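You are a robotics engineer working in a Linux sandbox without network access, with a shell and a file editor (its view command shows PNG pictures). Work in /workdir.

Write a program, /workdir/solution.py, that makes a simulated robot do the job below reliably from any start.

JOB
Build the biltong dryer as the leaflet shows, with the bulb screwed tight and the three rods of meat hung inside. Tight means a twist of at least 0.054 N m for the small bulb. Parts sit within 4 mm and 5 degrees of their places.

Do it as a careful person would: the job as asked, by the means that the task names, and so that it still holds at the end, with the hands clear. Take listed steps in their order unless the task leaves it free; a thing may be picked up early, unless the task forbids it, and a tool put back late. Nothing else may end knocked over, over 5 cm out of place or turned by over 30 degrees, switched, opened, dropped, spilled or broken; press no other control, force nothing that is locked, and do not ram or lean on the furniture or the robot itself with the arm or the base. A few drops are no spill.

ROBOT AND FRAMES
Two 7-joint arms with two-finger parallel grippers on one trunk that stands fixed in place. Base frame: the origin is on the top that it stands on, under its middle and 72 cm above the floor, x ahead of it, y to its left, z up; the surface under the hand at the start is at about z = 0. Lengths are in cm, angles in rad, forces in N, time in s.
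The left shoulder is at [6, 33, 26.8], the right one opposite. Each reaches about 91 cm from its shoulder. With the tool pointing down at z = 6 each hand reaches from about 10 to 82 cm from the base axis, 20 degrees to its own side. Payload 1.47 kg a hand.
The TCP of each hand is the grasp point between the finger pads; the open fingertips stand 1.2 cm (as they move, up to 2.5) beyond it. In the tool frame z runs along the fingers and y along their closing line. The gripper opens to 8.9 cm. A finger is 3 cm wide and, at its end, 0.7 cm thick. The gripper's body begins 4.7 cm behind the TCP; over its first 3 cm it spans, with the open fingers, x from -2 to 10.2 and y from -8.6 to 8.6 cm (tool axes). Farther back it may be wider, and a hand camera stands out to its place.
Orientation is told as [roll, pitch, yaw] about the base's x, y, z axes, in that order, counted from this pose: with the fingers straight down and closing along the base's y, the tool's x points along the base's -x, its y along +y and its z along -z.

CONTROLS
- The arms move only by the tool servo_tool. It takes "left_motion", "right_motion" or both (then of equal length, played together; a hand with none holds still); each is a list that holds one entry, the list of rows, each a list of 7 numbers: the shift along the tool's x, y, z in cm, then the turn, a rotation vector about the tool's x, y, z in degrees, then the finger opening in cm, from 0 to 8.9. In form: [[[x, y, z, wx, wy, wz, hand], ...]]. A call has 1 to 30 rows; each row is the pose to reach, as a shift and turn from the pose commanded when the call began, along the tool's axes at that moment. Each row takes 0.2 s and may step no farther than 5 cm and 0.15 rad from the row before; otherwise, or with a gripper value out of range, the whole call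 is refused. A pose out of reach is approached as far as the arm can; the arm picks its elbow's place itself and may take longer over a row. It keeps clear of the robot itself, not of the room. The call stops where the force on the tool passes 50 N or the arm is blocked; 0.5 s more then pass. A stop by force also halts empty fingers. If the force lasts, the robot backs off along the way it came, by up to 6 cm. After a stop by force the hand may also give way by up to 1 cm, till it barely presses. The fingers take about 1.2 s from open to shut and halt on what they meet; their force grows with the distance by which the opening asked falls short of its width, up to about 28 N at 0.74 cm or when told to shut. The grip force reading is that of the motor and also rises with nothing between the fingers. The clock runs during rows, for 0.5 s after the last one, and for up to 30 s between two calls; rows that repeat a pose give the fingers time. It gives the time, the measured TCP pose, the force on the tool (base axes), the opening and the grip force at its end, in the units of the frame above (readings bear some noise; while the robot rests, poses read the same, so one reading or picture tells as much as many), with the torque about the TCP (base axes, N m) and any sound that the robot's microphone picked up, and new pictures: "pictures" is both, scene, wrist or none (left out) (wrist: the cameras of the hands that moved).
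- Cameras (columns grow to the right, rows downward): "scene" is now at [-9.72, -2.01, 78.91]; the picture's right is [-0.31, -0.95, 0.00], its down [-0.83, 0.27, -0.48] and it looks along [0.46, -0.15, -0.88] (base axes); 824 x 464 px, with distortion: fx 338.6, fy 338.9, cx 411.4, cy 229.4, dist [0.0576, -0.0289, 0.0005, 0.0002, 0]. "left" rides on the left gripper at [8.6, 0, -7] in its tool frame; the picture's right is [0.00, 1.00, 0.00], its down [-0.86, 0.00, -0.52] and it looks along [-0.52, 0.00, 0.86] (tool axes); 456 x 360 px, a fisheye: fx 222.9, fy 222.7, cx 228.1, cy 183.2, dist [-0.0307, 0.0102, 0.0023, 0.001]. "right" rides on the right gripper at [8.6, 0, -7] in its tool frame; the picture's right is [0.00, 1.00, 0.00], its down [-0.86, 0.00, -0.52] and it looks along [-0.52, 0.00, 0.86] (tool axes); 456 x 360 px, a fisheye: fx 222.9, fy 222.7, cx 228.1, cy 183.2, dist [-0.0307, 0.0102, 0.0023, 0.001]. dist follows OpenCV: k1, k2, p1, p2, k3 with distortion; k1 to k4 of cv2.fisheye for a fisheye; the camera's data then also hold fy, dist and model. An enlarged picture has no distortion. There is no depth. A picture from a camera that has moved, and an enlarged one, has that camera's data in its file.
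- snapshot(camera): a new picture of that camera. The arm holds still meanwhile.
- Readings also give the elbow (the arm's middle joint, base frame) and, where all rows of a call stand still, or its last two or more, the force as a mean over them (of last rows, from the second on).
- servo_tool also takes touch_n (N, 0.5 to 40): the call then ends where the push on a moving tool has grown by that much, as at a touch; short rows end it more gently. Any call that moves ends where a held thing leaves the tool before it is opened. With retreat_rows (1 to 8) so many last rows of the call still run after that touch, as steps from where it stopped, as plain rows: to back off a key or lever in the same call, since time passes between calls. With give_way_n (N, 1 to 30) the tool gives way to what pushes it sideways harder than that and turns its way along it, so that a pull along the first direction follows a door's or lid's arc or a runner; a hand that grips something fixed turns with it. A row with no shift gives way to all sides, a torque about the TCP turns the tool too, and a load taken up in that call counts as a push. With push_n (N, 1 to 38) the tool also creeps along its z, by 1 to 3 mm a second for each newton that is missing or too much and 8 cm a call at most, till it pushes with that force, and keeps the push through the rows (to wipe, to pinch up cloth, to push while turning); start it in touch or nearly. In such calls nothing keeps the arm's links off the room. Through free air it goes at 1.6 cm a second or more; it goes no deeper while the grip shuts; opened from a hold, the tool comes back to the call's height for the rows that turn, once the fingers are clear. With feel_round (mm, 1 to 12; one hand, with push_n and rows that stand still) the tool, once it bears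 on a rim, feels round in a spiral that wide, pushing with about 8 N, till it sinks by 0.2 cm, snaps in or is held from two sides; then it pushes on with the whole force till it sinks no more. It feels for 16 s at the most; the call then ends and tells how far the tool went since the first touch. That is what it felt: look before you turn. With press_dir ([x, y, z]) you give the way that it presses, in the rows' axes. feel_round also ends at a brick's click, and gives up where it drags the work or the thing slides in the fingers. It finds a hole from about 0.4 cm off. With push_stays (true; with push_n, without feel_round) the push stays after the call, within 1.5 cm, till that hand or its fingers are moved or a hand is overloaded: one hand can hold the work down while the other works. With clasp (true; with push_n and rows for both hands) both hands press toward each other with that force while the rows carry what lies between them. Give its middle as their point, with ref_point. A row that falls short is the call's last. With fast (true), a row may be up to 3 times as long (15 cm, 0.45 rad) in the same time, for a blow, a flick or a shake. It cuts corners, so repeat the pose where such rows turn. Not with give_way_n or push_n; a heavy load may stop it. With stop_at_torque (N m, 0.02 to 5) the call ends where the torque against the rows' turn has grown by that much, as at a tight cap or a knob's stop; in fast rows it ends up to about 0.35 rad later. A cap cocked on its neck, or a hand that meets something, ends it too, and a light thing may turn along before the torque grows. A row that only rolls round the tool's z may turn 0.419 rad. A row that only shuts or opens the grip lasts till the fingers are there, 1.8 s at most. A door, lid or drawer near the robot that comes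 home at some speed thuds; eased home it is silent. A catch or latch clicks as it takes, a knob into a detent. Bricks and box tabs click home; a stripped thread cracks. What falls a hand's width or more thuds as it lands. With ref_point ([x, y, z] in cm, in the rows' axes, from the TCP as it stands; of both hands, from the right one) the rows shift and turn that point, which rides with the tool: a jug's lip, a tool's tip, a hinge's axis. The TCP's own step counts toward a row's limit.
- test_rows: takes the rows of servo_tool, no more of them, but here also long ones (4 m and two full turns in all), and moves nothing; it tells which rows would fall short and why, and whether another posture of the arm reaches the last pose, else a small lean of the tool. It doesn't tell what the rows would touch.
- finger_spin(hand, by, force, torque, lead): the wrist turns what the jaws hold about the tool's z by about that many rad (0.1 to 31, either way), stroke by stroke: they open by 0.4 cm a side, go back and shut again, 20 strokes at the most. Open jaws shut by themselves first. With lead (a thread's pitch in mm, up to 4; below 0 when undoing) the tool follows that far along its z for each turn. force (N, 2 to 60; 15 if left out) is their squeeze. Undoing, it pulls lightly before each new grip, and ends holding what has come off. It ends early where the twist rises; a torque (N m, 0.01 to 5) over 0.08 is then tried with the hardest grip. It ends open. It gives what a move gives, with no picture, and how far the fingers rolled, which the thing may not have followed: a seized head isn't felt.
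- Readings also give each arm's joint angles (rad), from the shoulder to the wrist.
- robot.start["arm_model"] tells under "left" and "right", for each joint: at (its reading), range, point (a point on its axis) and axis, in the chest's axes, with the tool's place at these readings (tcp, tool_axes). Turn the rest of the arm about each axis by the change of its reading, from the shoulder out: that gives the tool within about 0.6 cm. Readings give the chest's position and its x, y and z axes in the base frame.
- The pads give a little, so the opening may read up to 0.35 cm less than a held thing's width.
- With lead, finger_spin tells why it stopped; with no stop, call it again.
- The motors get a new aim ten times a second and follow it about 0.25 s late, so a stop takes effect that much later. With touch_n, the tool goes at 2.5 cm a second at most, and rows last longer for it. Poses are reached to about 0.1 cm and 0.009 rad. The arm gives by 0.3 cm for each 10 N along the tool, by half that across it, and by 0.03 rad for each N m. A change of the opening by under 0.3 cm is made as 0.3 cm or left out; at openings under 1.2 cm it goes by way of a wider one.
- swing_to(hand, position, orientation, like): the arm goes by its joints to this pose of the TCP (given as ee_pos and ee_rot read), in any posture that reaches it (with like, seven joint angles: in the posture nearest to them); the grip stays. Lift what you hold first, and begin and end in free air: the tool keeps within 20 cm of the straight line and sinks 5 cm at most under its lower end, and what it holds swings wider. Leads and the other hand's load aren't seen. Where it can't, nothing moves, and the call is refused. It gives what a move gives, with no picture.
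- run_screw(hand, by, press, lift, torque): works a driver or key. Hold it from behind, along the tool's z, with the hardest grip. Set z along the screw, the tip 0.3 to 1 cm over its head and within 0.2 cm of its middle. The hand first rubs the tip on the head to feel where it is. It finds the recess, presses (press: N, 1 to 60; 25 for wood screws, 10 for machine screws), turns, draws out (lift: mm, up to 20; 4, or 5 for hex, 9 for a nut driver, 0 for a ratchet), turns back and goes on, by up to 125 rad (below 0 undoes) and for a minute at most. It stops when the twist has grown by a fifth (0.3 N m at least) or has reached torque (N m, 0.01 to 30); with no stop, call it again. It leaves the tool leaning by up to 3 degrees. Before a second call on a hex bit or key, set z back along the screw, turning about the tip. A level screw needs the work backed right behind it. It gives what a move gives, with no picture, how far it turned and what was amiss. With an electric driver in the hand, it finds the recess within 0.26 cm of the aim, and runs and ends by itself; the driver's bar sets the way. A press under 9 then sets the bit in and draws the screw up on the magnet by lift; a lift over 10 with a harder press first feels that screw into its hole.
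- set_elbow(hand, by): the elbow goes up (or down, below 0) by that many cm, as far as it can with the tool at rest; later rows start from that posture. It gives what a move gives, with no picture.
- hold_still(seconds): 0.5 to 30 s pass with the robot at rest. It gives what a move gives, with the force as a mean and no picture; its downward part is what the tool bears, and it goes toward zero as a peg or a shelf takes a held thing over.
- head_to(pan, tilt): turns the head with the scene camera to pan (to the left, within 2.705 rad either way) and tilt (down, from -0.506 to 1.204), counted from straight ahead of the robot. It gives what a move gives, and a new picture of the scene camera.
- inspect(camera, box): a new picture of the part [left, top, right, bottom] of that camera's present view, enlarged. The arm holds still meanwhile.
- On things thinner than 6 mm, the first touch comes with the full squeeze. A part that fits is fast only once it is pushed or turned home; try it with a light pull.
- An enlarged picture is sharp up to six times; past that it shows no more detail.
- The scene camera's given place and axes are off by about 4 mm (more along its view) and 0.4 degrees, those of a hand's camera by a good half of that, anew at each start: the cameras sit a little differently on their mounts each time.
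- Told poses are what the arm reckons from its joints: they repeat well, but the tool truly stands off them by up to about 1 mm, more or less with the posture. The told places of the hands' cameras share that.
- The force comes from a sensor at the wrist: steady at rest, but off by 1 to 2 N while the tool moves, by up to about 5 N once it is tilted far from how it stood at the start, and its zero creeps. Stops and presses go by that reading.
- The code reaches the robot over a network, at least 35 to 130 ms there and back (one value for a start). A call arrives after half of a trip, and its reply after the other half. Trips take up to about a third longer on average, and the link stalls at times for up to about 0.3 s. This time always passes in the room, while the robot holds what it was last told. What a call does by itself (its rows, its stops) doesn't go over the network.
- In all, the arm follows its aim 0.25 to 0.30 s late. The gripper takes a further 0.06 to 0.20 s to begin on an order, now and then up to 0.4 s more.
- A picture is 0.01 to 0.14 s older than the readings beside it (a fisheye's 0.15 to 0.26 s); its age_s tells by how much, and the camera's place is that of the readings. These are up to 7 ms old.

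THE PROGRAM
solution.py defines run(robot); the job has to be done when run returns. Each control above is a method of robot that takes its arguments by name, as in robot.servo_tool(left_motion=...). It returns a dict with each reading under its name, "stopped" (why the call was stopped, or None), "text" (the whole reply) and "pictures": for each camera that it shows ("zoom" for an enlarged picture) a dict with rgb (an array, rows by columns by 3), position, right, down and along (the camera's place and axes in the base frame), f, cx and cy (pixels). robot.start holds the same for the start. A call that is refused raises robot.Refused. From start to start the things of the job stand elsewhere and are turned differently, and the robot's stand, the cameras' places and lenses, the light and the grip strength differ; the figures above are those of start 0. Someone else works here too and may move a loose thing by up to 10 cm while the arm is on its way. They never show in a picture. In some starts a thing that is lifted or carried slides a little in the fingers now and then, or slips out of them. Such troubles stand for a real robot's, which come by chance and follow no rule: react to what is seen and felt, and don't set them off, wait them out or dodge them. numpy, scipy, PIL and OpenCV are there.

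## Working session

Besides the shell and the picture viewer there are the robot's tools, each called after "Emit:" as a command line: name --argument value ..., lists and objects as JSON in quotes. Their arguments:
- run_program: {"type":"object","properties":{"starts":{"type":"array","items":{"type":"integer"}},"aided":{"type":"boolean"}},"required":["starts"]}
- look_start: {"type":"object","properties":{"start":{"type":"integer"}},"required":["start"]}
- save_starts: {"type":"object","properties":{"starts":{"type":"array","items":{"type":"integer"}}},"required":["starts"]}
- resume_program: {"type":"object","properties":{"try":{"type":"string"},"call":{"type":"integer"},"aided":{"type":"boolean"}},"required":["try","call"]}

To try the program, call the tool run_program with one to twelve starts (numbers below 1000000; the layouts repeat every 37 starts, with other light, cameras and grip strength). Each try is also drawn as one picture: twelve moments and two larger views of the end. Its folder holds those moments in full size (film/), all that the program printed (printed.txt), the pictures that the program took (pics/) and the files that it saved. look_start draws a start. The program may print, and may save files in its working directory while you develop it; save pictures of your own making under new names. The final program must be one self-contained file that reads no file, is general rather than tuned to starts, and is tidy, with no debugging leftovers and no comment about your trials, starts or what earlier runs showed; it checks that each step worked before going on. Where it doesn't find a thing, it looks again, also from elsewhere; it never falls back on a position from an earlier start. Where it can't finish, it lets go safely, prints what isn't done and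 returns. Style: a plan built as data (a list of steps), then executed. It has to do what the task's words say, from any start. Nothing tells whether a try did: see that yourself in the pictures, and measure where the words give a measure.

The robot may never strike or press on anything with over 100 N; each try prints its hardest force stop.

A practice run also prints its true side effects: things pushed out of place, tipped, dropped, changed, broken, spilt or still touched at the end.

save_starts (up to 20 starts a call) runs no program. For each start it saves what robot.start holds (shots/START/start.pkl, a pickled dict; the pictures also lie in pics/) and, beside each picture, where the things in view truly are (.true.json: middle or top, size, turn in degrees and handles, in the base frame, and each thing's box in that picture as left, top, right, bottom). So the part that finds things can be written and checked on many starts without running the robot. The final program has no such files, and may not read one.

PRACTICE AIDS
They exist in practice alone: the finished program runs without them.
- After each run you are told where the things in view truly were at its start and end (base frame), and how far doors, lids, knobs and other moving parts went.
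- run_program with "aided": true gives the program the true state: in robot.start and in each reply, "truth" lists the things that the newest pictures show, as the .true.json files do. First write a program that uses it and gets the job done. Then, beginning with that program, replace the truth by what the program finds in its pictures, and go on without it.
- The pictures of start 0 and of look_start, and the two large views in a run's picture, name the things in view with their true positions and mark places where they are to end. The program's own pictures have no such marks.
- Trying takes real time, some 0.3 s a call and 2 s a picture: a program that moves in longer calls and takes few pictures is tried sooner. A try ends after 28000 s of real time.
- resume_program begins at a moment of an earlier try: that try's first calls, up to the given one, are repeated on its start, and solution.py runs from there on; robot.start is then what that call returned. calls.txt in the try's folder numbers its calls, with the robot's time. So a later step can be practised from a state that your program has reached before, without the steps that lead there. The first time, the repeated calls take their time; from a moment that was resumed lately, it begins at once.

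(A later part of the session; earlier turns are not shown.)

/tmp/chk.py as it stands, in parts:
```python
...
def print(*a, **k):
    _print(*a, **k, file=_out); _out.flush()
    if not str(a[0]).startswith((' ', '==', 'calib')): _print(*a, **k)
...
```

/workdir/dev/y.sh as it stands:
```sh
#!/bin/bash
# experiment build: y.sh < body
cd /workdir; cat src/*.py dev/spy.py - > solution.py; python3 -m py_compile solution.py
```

```bash
cd /workdir && for s in 93 96; do echo "=== $s"; sed -n '/== step 8/,$p' runs/040_start$s/log.txt | grep -v "examine\|base 0\|near \|load" | cut -c1-190; done
```

```text
=== 93
== step 8 hang the far rod in its notches calls 307 cpu 146 [0.349, -0.415]
  take right (43.19 -50.01 14.38 y-90.2 t14.3) put (34.04 -13.46 15.99 y-90.3 t14.1)
   elbow right [ -2.41 -34.3   55.3 ] -0.393 None
   gripped 640.9 [43.15, -49.94, 14.34] F [-0.4, -0.2, 0.7] T [-0.02, -0.02, 0.01] w 0.75   
   sight (31.10 -13.43 -0.02 y-0.3 t0.3) held 0.75 [-0.115  0.031 -0.022 -0.002  0.    -0.003] ['0.59', '0.80', '0.88'] 120
   sight (31.10 -13.47 -0.02 y-0.3 t0.3) held 0.65 [ 0.023 -0.004 -0.022  0.    -0.003  0.002] ['0.47', '0.81', '0.63'] 123
   stop 663.9 [34.16, -13.35, 15.95] F [-0.5, 0.2, 0.4] T [-0.13, -0.03, -0.01] w 0.75 the force on the tool changed by as much  
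   lowered to 0.04 (0, 0)
   planned 0.79 [-0.036 -0.     0.039 -0.007 -0.001 -0.004]
   placed [-0.036 -0.     0.039 -0.007 -0.001 -0.004]
  take right (47.34 -49.98 14.41 y89.9 t14.4) put (28.29 -13.45 16.00 y-90.2 t14.7)
   gripped 692.3 [47.33, -49.92, 14.31] F [0.1, 0.7, 0.3] T [-0.1, 0.0, -0.09] w 0.75   
   elbow right [ -1.8  -35.39  55.41] 0.161 None
   sight (31.13 -13.42 -0.01 y-0.3 t0.3) held 0.78 [ 0.107 -0.005  0.387  0.    -0.007 -0.   ] ['0.69', '0.79', '0.91'] 134
   sight (31.14 -13.46 -0.01 y-0.3 t0.3) held 0.74 [ 0.004  0.006  0.043 -0.001  0.001 -0.004] ['0.60', '0.77', '0.88'] 137
   stop 720.4 [28.46, -13.57, 16.47] F [0.2, 0.1, 0.1] T [0.04, 0.11, -0.03] w 0.75 the force on the tool changed by as much  
   lowered to 0.06 (0, 0)
   planned 0.79 [-0.011  0.049  0.039 -0.    -0.     0.003]
   placed [-0.011  0.049  0.039 -0.    -0.     0.003]
== step 10 hang the middle rod in its notches calls 376 cpu 188 [0.002, 0.152]
  take right (51.82 -50.07 14.45 y-90.2 t0.1) put (31.22 -13.42 16.03 y-90.3 t0.3)
   gripped 746.4 [51.81, -50.06, 14.36] F [0.2, 0.5, 0.0] T [-0.22, 0.02, -0.09] w 0.75   
   sight (31.12 -13.43 -0.02 y-0.2 t0.3) held 0.79 [ 0.019 -0.006 -0.129  0.     0.004 -0.001] ['0.75', '0.81', '0.79'] 148
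   sight (31.13 -13.47 -0.02 y-0.2 t0.3) held 0.72 [-0.01  -0.013 -0.01   0.001 -0.001 -0.003] ['0.64', '0.70', '0.78'] 151
   stop 770.9 [31.22, -13.49, 15.96] F [0.0, -0.2, 0.5] T [-0.06, 0.02, 0.0] w 0.75 the force on the tool changed by as much  
   lowered to 0.09 (0, 0)
   planned 0.77 [ 0.009 -0.007  0.1   -0.001  0.     0.   ]
   placed [ 0.009 -0.007  0.1   -0.001  0.     0.   ]
== step 11 put on the lid calls 406 cpu 209 [0.002, 0.234]
  take right (28.24 -57.26 4.51 y157.9 t0.5) put (31.22 -13.46 19.07 y179.8 t0.3)
   gripped 798.7 [28.24, -57.3, 4.69] F [0.1, 0.6, 0.1] T [0.02, -0.01, 0.01] w 5.51   
   elbow right [ -1.91 -38.1   55.01] 0.049 None
   sight (31.09 -13.47 -0.01 y-0.2 t0.3) held 0.81 [-0.049  0.018 -0.073  0.002  0.006  0.004] ['0.74', '0.83', '0.91'] 161
   stop 813.7 [31.29, -13.47, 18.99] F [-0.1, -0.1, -2.4] T [0.04, -0.05, -0.01] w 5.51 the force on the tool changed by as much  
   lowered to 0.01 (0, 0)
   planned 0.85 [ 0.023  0.061  0.012 -0.001 -0.002  0.   ]
   placed [ 0.023  0.061  0.012 -0.001 -0.002  0.   ]
== step 12 set the fan in the collar calls 431 cpu 225 [0.002, 0.051]
   elbow right [ -2.39 -28.59  55.  ] -0.176 None
  take left (6.75 10.50 3.51 y120.0 t1.1) put (31.23 -13.47 20.07 y134.9 t0.2)
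   gripped 848.1 [6.61, 10.4, 3.14] F [-0.2, 0.1, 0.5] T [-0.02, 0.01, 0.0] w 5.59   
   sight (31.10 -13.48 0.01 y-0.1 t0.5) held 0.91 [ 0.08   0.044 -0.023  0.004 -0.002  0.   ] ['0.90', '0.95', '0.90'] 171
   stop 860.4 [31.26, -13.35, 19.96] F [-0.2, 0.1, 0.7] T [0.03, -0.02, 0.01] w 5.59 the force on the tool changed by as much  
   lowered to -0.11 (0, 0)
   planned 0.96 [-0.001  0.051 -0.011 -0.003 -0.006 -0.   ]
   placed [-0.001  0.051 -0.011 -0.003 -0.006 -0.   ]
== end calls 459
=== 96
== step 8 hang the far rod in its notches calls 302 cpu 131 [0.553, -0.342]
  take right (42.78 -50.69 14.44 y-92.0 t14.4) put (34.09 -13.39 15.99 y-90.2 t14.1)
   elbow right [ -3.4  -35.59  54.91] -0.497 None
   gripped 596.3 [42.72, -50.8, 14.48] F [0.6, 1.0, -0.6] T [-0.28, -0.02, 0.03] w 0.75   
   sight (31.12 -13.36 -0.04 y-0.2 t0.2) held 0.82 [-0.059 -0.013  0.017  0.001 -0.003  0.004] ['0.85', '0.79', '0.87'] 119
   sight (31.13 -13.42 -0.03 y-0.2 t0.2) held 0.70 [-0.027 -0.005  0.578  0.     0.061  0.   ] ['0.73', '0.81', '0.62'] 122
   stop 619.5 [33.99, -13.26, 16.52] F [0.1, 0.6, -0.2] T [0.13, -0.02, 0.0] w 0.75 the force on the tool changed by as much  
   lowered to -0.01 (0, 0)
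   planned 0.81 [-0.041 -0.052  0.05  -0.009 -0.001 -0.002]
   placed [-0.041 -0.052  0.05  -0.009 -0.001 -0.002]
  take right (46.87 -50.93 14.45 y88.0 t14.4) put (28.27 -13.41 15.99 y-90.2 t14.5)
   gripped 648.5 [46.91, -50.71, 14.4] F [-0.2, 1.1, -0.9] T [-0.19, -0.01, -0.02] w 0.75   
   sight (31.16 -13.41 -0.04 y-0.2 t0.1) held 0.78 [ 0.078 -0.007 -0.001  0.001 -0.006  0.004] ['0.70', '0.80', '0.88'] 133
   sight (31.17 -13.42 0.01 y-0.2 t0.1) held 0.79 [ 0.099 -0.02  -0.125  0.002 -0.009  0.003] ['0.74', '0.68', '0.96'] 136
   stop 676.4 [28.32, -13.63, 16.0] F [-0.6, 1.0, -0.1] T [-0.21, -0.06, 0.08] w 0.75 the force on the tool changed by as much  
   lowered to 0.13 (0, 0)
   planned 0.81 [-0.009  0.088  0.028  0.004 -0.     0.003]
   placed [-0.009  0.088  0.028  0.004 -0.     0.003]
== step 10 hang the middle rod in its notches calls 370 cpu 175 [0.112, 0.3]
  take right (51.45 -51.00 14.51 y-92.0 t0.1) put (31.09 -13.38 16.06 y-90.1 t0.1)
   gripped 701.7 [51.4, -50.96, 14.41] F [-0.2, 1.0, -0.5] T [-0.16, 0.0, -0.04] w 0.75   
   sight (31.12 -13.36 0.01 y-0.1 t0.1) held 0.82 [-0.03   0.     0.078 -0.     0.007  0.003] ['0.86', '0.81', '0.88'] 147
   sight (31.10 -13.40 -0.01 y-0.1 t0.1) held 0.76 [ 0.008 -0.007  0.058  0.001  0.003 -0.001] ['0.75', '0.70', '0.92'] 150
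   stop 726.3 [31.13, -13.39, 16.22] F [-0.4, 1.3, -0.5] T [-0.21, 0.01, 0.02] w 0.75 the force on the tool changed by as much  
   lowered to 0.07 (0, 0)
   planned 0.82 [-0.003 -0.074 -0.03   0.005 -0.     0.003]
   placed [-0.003 -0.074 -0.03   0.005 -0.     0.003]
== step 11 put on the lid calls 400 cpu 197 [0.112, 0.38]
  take right (23.29 -57.25 4.44 y68.7 t3.0) put (31.13 -13.42 19.06 y-165.2 t0.1)
   gripped 754.3 [23.28, -57.27, 4.64] F [-0.6, 1.2, 2.2] T [-0.04, 0.2, 0.03] w 5.36   
   elbow right [ -4.81 -34.2   54.49] 0.344 None
   sight (31.19 -13.38 -0.02 y-0.0 t0.2) held 0.84 [ 0.122 -0.021  0.441 -0.003 -0.     0.001] ['0.87', '0.72', '0.95'] 160
   stop 771.2 [31.08, -13.5, 19.52] F [-0.2, 0.9, -3.3] T [-0.1, 0.02, 0.04] w 5.36 the force on the tool changed by as much  
   lowered to 0.04 (0, 0)
   planned 0.89 [ 0.016  0.051  0.014  0.001 -0.002 -0.003]
   placed [ 0.016  0.051  0.014  0.001 -0.002 -0.003]
== step 12 set the fan in the collar calls 427 cpu 207 [0.112, 0.305]
  take left (26.63 21.25 3.74 y-165.0 t9.6) put (31.14 -13.49 20.38 y134.8 t15.0)
   gripped 800.2 [26.51, 21.34, 4.11] F [-0.6, -0.2, 0.3] T [0.07, -0.06, 0.01] w 5.6   
   elbow left [17.7  20.49 51.11] 0.478 None
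   sight (31.16 -13.40 0.00 y-0.1 t0.1) held 0.91 [ 0.251 -0.002 -0.086  0.     0.013 -0.   ] ['0.91', '0.94', '0.93'] 170
   stop 812.5 [31.02, -13.25, 20.37] F [-0.4, 0.4, 0.2] T [0.03, -0.07, 0.01] w 5.6 the force on the tool changed by as much  
   lowered to -0.03 (0, 0)
   planned 0.97 [ 0.019  0.041 -0.067  0.004  0.001  0.   ]
   placed [ 0.019  0.041 -0.067  0.004  0.001  0.   ]
== end calls 455
```

```bash
cd /workdir && for d in runs/040_* runs/038_*; do echo "== $d $(sed -n '/== step 0/,/== step 1/p' $d/log.txt | grep 'lowered' | tr -d '\n') $(sed -n '/== step 0/,/== step 1/p' $d/log.txt | grep 'base 0' | tail -1)"; grep "spin" $d/log.txt | head -6 | sed 's/the twist at the wrist rose to the torque asked for/TORQUE/; s/\[.*\]//' | tr -d '\n' | cut -c1-330; echo; done
```

```text
== runs/040_start100    lowered to 0.69 (0, 0)    base 0.92 (26.16 -8.30 0.08 y-3.9 t0.2)
   spin None 6.004 (26.14 -8.48 9.05 y132.1 t0.5)  174.0   spin None 6.004 (26.15 -8.48 8.80 y-31.9 t0.2)  195.4   spin None 6.004 (26.13 -8.15 8.54 y-15.8 t0.3)  225.5   spin TORQUE 0.541 (26.40 -8.09 8.47 y4.6 t0.5)  242.0   spin TORQUE 0.017 (26.14 -8.27 8.40 y2.5 t0.4)  256.2

== runs/040_start105    lowered to 0.59 (0, 0)    base 0.92 (31.01 -13.51 0.01 y0.2 t0.1)
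   spin None 6.004 (31.03 -13.50 8.90 y134.2 t0.4)  177.5   spin None 6.004 (31.02 -13.44 8.66 y-29.6 t0.2)  198.7   spin None 6.004 (31.04 -13.45 8.42 y-13.4 t0.2)  228.8   spin TORQUE 0.541 (31.10 -13.44 8.41 y4.1 t0.1)  245.1   spin TORQUE 0.017 (31.04 -13.44 8.41 y0.8 t0.2)  259.9

== runs/040_start74    lowered to 0.71 (0, 0)    base 0.92 (31.10 -13.47 -0.05 y0.0 t0.0)
   spin None 6.004 (31.13 -13.54 9.03 y134.9 t0.6)  170.8   spin None 6.004 (31.10 -13.50 8.73 y-29.5 t0.2)  192.4   spin None 6.004 (31.07 -13.47 8.52 y-13.6 t0.1)  223.0   spin TORQUE 0.524 (31.08 -13.48 8.52 y4.2 t0.3)  239.7   spin TORQUE 0.017 (31.14 -13.48 8.49 y1.9 t0.2)  254.4

== runs/040_start75    lowered to 0.68 (0, 0)    base 0.93 (31.17 -13.30 0.01 y-0.2 t0.0)
   spin None 6.004 (31.23 -13.42 9.02 y134.5 t0.0)  174.2   spin None 6.004 (31.14 -13.32 8.74 y-29.7 t0.2)  195.2   spin None 6.004 (31.23 -13.34 8.47 y-13.5 t0.4)  225.5   spin TORQUE 0.541 (31.21 -13.35 8.41 y4.2 t0.2)  241.7   spin TORQUE 0.017 (31.25 -13.35 8.42 y0.7 t0.1)  256.1

== runs/040_start76    lowered to 0.75 (0, 0)    base 0.93 (26.23 -8.20 0.03 y0.2 t0.1)
   spin None 6.004 (26.30 -8.42 9.14 y132.4 t0.6)  163.9   spin None 6.004 (26.24 -8.38 8.91 y-31.7 t0.2)  184.7   spin None 6.004 (26.19 -8.29 8.66 y-15.9 t0.4)  214.5   spin TORQUE 0.541 (26.20 -8.25 8.60 y3.5 t0.3)  230.5   spin TORQUE 0.035 (26.21 -8.27 8.56 y-0.2 t0.1)  244.5

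== runs/040_start77    lowered to 1.06 (0, 0)   lowered to 0.97 (0, 0)    base 0.91 (31.28 -13.48 0.09 y-0.0 t0.0)
   spin None 6.004 (31.30 -13.55 9.47 y134.4 t0.0)  184.3   spin None 6.004 (31.25 -13.47 9.28 y-29.4 t0.3)  205.4   spin None 6.004 (31.25 -13.48 9.24 y-13.1 t0.3)  235.9   spin the grip shut on nothing 0.541 (31.35 -13.69 10.47 y0.6 t0.5)  253.6   spin the jaws are shut, and hold nothing 0.0 (31.25 -13.52 10.48 y0.5 t0.3)  258

== runs/040_start85    lowered to 0.69 (0, 0)    base 0.92 (31.17 -13.34 -0.03 y-0.1 t0.1)
   spin None 6.004 (31.24 -13.44 8.97 y134.3 t0.2)  168.7   spin None 6.004 (31.21 -13.39 8.71 y-29.9 t0.2)  190.2   spin None 6.004 (31.15 -13.37 8.50 y-13.6 t0.3)  221.0   spin TORQUE 0.524 (31.15 -13.38 8.50 y4.0 t0.3)  237.7   spin TORQUE 0.017 (31.13 -13.36 8.50 y-1.4 t0.2)  252.7

== runs/040_start86    lowered to 0.63 (0, 0)    base 0.93 (26.27 -8.12 0.01 y-12.8 t0.0)
   spin None 6.004 (26.15 -8.42 8.96 y132.1 t0.7)  165.3   spin None 6.004 (26.13 -8.49 8.70 y-32.1 t0.2)  186.9   spin None 6.004 (26.01 -8.21 8.55 y-16.2 t0.7)  217.5   spin TORQUE 0.541 (26.28 -8.13 8.45 y2.5 t0.2)  234.0   spin TORQUE 0.017 (26.10 -8.17 8.36 y-11.7 t0.5)  249.1

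== runs/040_start88    lowered to 0.74 (0, 0)    base 0.95 (31.15 6.52 0.01 y-0.1 t0.0)
   spin None 6.004 (31.18 6.51 9.05 y149.6 t0.5)  172.5   spin None 6.004 (31.16 6.55 8.91 y-14.5 t0.2)  195.0   spin None 6.004 (31.19 6.51 8.57 y1.6 t0.1)  225.0   spin TORQUE 0.646 (31.18 6.52 8.48 y-167.0 t0.1)  249.3   spin TORQUE 0.017 (31.12 6.50 8.43 y-169.1 t0.1)  263.8

== runs/040_start93    lowered to 0.66 (0, 0)    base 0.93 (31.15 -13.37 0.02 y-0.3 t0.1)
   spin None 6.004 (31.16 -13.47 9.01 y134.2 t0.4)  172.6   spin None 6.004 (31.10 -13.46 8.78 y-29.3 t0.3)  193.8   spin None 6.004 (31.13 -13.49 8.59 y-13.5 t0.5)  223.9   spin TORQUE 0.541 (31.27 -13.42 8.53 y5.1 t0.1)  239.7   spin TORQUE 0.035 (31.25 -13.46 8.51 y1.2 t0.2)  254.2

== runs/040_start96    lowered to 0.70 (0, 0)    base 0.94 (31.12 -13.34 0.02 y-0.1 t0.1)
   spin None 6.004 (31.20 -13.46 9.14 y134.9 t0.3)  166.8   spin None 6.004 (31.18 -13.46 8.87 y-28.9 t0.3)  187.7   spin None 6.004 (31.11 -13.40 8.66 y-13.1 t0.3)  218.0   spin TORQUE 0.524 (31.17 -13.43 8.59 y4.7 t0.3)  234.5   spin TORQUE 0.017 (31.25 -13.42 8.58 y0.1 t0.0)  249.6

== runs/040_start97    lowered to 0.70 (0, 0)    base 0.93 (31.17 -3.55 0.02 y-0.1 t0.0)
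   spin None 6.004 (31.22 -3.56 9.06 y140.7 t0.4)  179.9   spin None 6.004 (31.16 -3.52 8.79 y-23.1 t0.2)  201.1   spin None 6.004 (31.16 -3.49 8.47 y-6.7 t0.5)  231.4   spin TORQUE 0.593 (31.17 -3.48 8.48 y124.5 t0.2)  256.1   spin TORQUE 0.035 (31.16 -3.48 8.47 y122.3 t0.2)  269.7

== runs/038_start60    lowered to 0.64 (0, 0)    base 0.93 (31.18 -3.24 -0.00 y-3.1 t0.1)
   spin None 6.004 (31.18 -3.54 8.95 y140.4 t0.4)  165.7   spin None 6.004 (31.16 -3.46 8.70 y-23.6 t0.2)  187.5   spin None 6.004 (31.20 -3.35 8.41 y-7.7 t0.4)  218.2   spin TORQUE 0.524 (31.16 -3.33 8.40 y-169.1 t0.2)  243.6   spin TORQUE 0.017 (31.16 -3.33 8.36 y-175.7 t0.3)  257.4

== runs/038_start68    lowered to 0.73 (0, 0)    base 0.93 (31.04 -13.42 -0.04 y0.1 t0.1)
   spin None 6.004 (31.17 -13.50 9.08 y134.3 t0.2)  164.0   spin None 6.004 (31.11 -13.43 8.80 y-30.0 t0.2)  184.8   spin None 6.004 (31.12 -13.43 8.55 y-13.8 t0.3)  214.8   spin TORQUE 0.541 (31.14 -13.43 8.55 y4.5 t0.4)  231.2   spin TORQUE 0.017 (31.06 -13.45 8.55 y0.8 t0.3)  246.2
```

View /workdir/runs/040_start93/film.png

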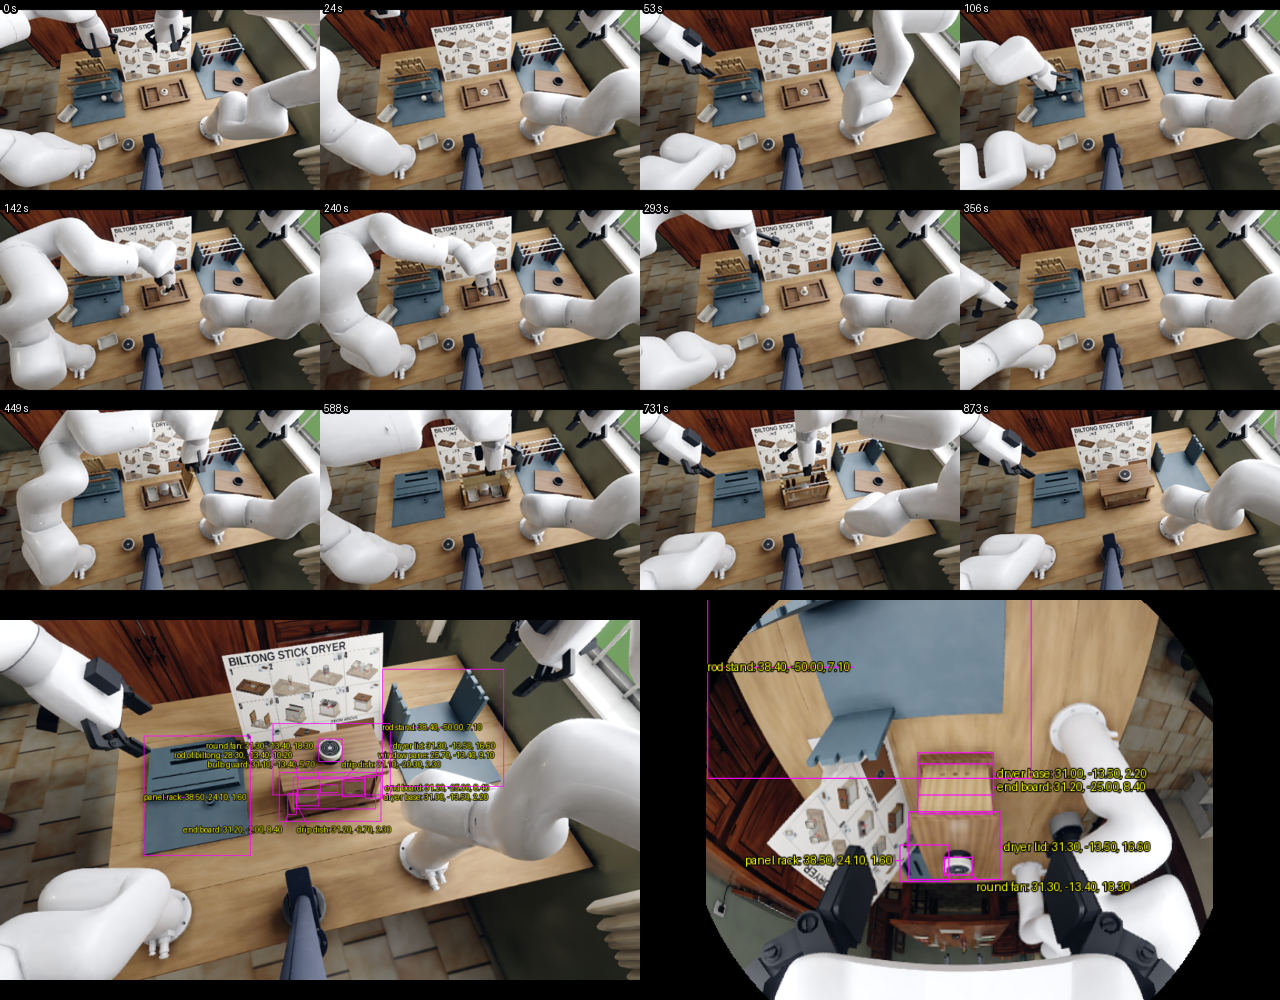

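```bash
cd /workdir && cat > dev/body_swing.py <<'EOF'
def run(robot):
    import time
    for k in range(60):
        r = robot.inspect(camera='scene', box=[340, 120, 560, 280])
        if k == 0: print(r['truth'] if not isinstance(r['truth'], list) else [t for t in r['truth'] if 'rod of' in t['name']][:1])
        T = r['truth']['things'] if isinstance(r['truth'], dict) else r['truth']
        print(' ', r['time_s'], [np.round(t['centre'], 2).tolist() for t in sorted(T, key=lambda t: t['centre'][0]) if 'rod of' in t['name']])
        if k % 15 == 14: robot.hold_still(seconds=30)
EOF
dev/y.sh < dev/body_swing.py
```

```text
(no output)
```

Emit:
resume_program --try "040_start93" --call 406 --aided true

```text
start 93: the program crashed; ended at 775 s after 1 calls; force stops 0; side effects: none; picture: runs/041_start93/film.png
truly, at the start (base frame, cm): dryer base middle [31.0, -13.5, 2.2], turned -90.0 degrees; bulb guard middle [33.3, 13.1, 4.0], turned -91.0 degrees; drip dish middle [30.3, 39.8, 1.8], turned -134.0 degrees; end board middle [48.3, 23.9, 8.1], turned 179.0 degrees; window pane middle [39.7, 24.0, 7.4], turned -91.0 degrees; drip dish middle [10.6, 20.2, 1.3], turned 8.0 degrees; end board middle [52.9, 23.8, 8.1], turned 179.0 degrees; window pane middle [43.9, 24.0, 7.4], turned -91.0 degrees; rod of biltong middle [43.5, -50.0, 8.6], turned -90.0 degrees; rod of biltong middle [47.7, -50.0, 8.6], turned -90.0 degrees; rod of biltong middle [51.9, -50.0, 8.6], turned -90.0 degrees; dryer lid middle [28.3, -57.3, 2.3], turned -112.0 degrees; round fan middle [6.7, 10.5, 1.5], turned -169.0 degrees; small bulb middle [34.3, 20.1, 3.3], turned -91.0 degrees; panel rack middle [38.7, 24.0, 1.6], turned -91.0 degrees; biltong dryer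 leaflet middle [54.1, -13.3, 13.3], turned -91.0 degrees
truly, at the end (base frame, cm): dryer base middle [31.0, -13.5, 2.2], turned -90.0 degrees; bulb guard middle [31.1, -13.4, 5.7], turned -121.0 degrees; drip dish middle [31.2, -6.7, 2.3], turned -90.0 degrees; end board middle [31.2, -25.0, 8.4], turned 90.0 degrees; window pane middle [36.7, -13.5, 9.1], turned -90.0 degrees; drip dish middle [31.1, -20.3, 2.3], turned 90.0 degrees; end board middle [31.2, -2.0, 8.4], turned -90.0 degrees; window pane middle [25.7, -13.4, 9.1], turned -90.0 degrees; rod of biltong middle [34.4, -13.4, 10.2], turned -90.0 degrees; rod of biltong middle [28.4, -13.4, 10.2], turned 90.0 degrees; rod of biltong middle [31.2, -13.4, 10.2], turned -90.0 degrees; dryer lid middle [28.2, -57.3, 2.3], turned -112.0 degrees; round fan middle [6.7, 10.5, 1.5], turned -169.0 degrees; small bulb middle [31.2, -13.5, 5.5], turned -117.0 degrees; biltong dryer leaflet middle [54.1, -13.3, 13.3], turned -91.0 degrees; panel rack middle [38.5, 24.1, 1.6], turned -91.0 degrees
[{'name': 'rod of biltong', 'centre': [34.4, -13.4, 10.2], 'size': [24.0, 0.9, 10.0], 'yaw': -90.0, 'tilt': 0, 'foot_top_z': [5.2, 15.2]}]
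Traceback (most recent call last):
  File "solution.py", line 1880, in run
    print(' ', r['time_s'], [np.round(t['centre'], 2).tolist() for t in sorted(T, key=lambda t: t['centre'][0]) if 'rod of' in t['name']])
               ~^^^^^^^^^^
KeyError: 'time_s'
```

```bash
cd /workdir; ls; ls src dev; wc -l src/*.py; df -h . | tail -1
```

```text
__pycache__
dev
pics
runs
shots
solution.py
src
start0
tab.py
tab.txt
dev:
basic.py
body.py
body_carry.py
body_drop2.py
body_drop3.py
body_swing.py
e10.py
e9.py
ed.py
eng.py
fake.py
final.sh
grid_body.py
hand0.py
io_.py
kit0.py
mont.py
probe_data.py
rect.py
rectv.py
refine.py
solution_035.py
solution_037.py
spy.py
src_018
src_021
src_024
src_028
src_029
src_031
src_033
src_034
src_035
src_037
src_pre_tidy
st.py
t1.py
t10.py
t11.py
t12.py
t13.py
t14.py
t15.py
t16.py
t17.py
t18.py
t19.py
t2.py
t20.py
t3.py
t4.py
t45.py
t5.py
t50.py
t51.py
t52.py
t53.py
t6.py
t7.py
t8.py
t9.py
where.py
x.sh
y.sh
z.sh

src:
00_head.py
10_poses.py
20_shapes.py
25_gripper.py
27_kit.py
30_seeing.py
40_hand.py
45_kinds.py
50_bench.py
55_plan.py
60_build.py
90_run.py
   21 src/00_head.py
   94 src/10_poses.py
  132 src/20_shapes.py
   57 src/25_gripper.py
  164 src/27_kit.py
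  287 src/30_seeing.py
  208 src/40_hand.py
  125 src/45_kinds.py
  221 src/50_bench.py
   97 src/55_plan.py
  423 src/60_build.py
   13 src/90_run.py
 1842 total
/dev/vda        252G  4.5G   77G   6% /
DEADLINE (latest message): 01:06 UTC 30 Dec
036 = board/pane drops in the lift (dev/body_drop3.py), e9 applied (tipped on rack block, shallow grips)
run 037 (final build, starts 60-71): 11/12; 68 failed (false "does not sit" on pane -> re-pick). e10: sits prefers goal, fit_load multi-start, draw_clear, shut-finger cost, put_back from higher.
```

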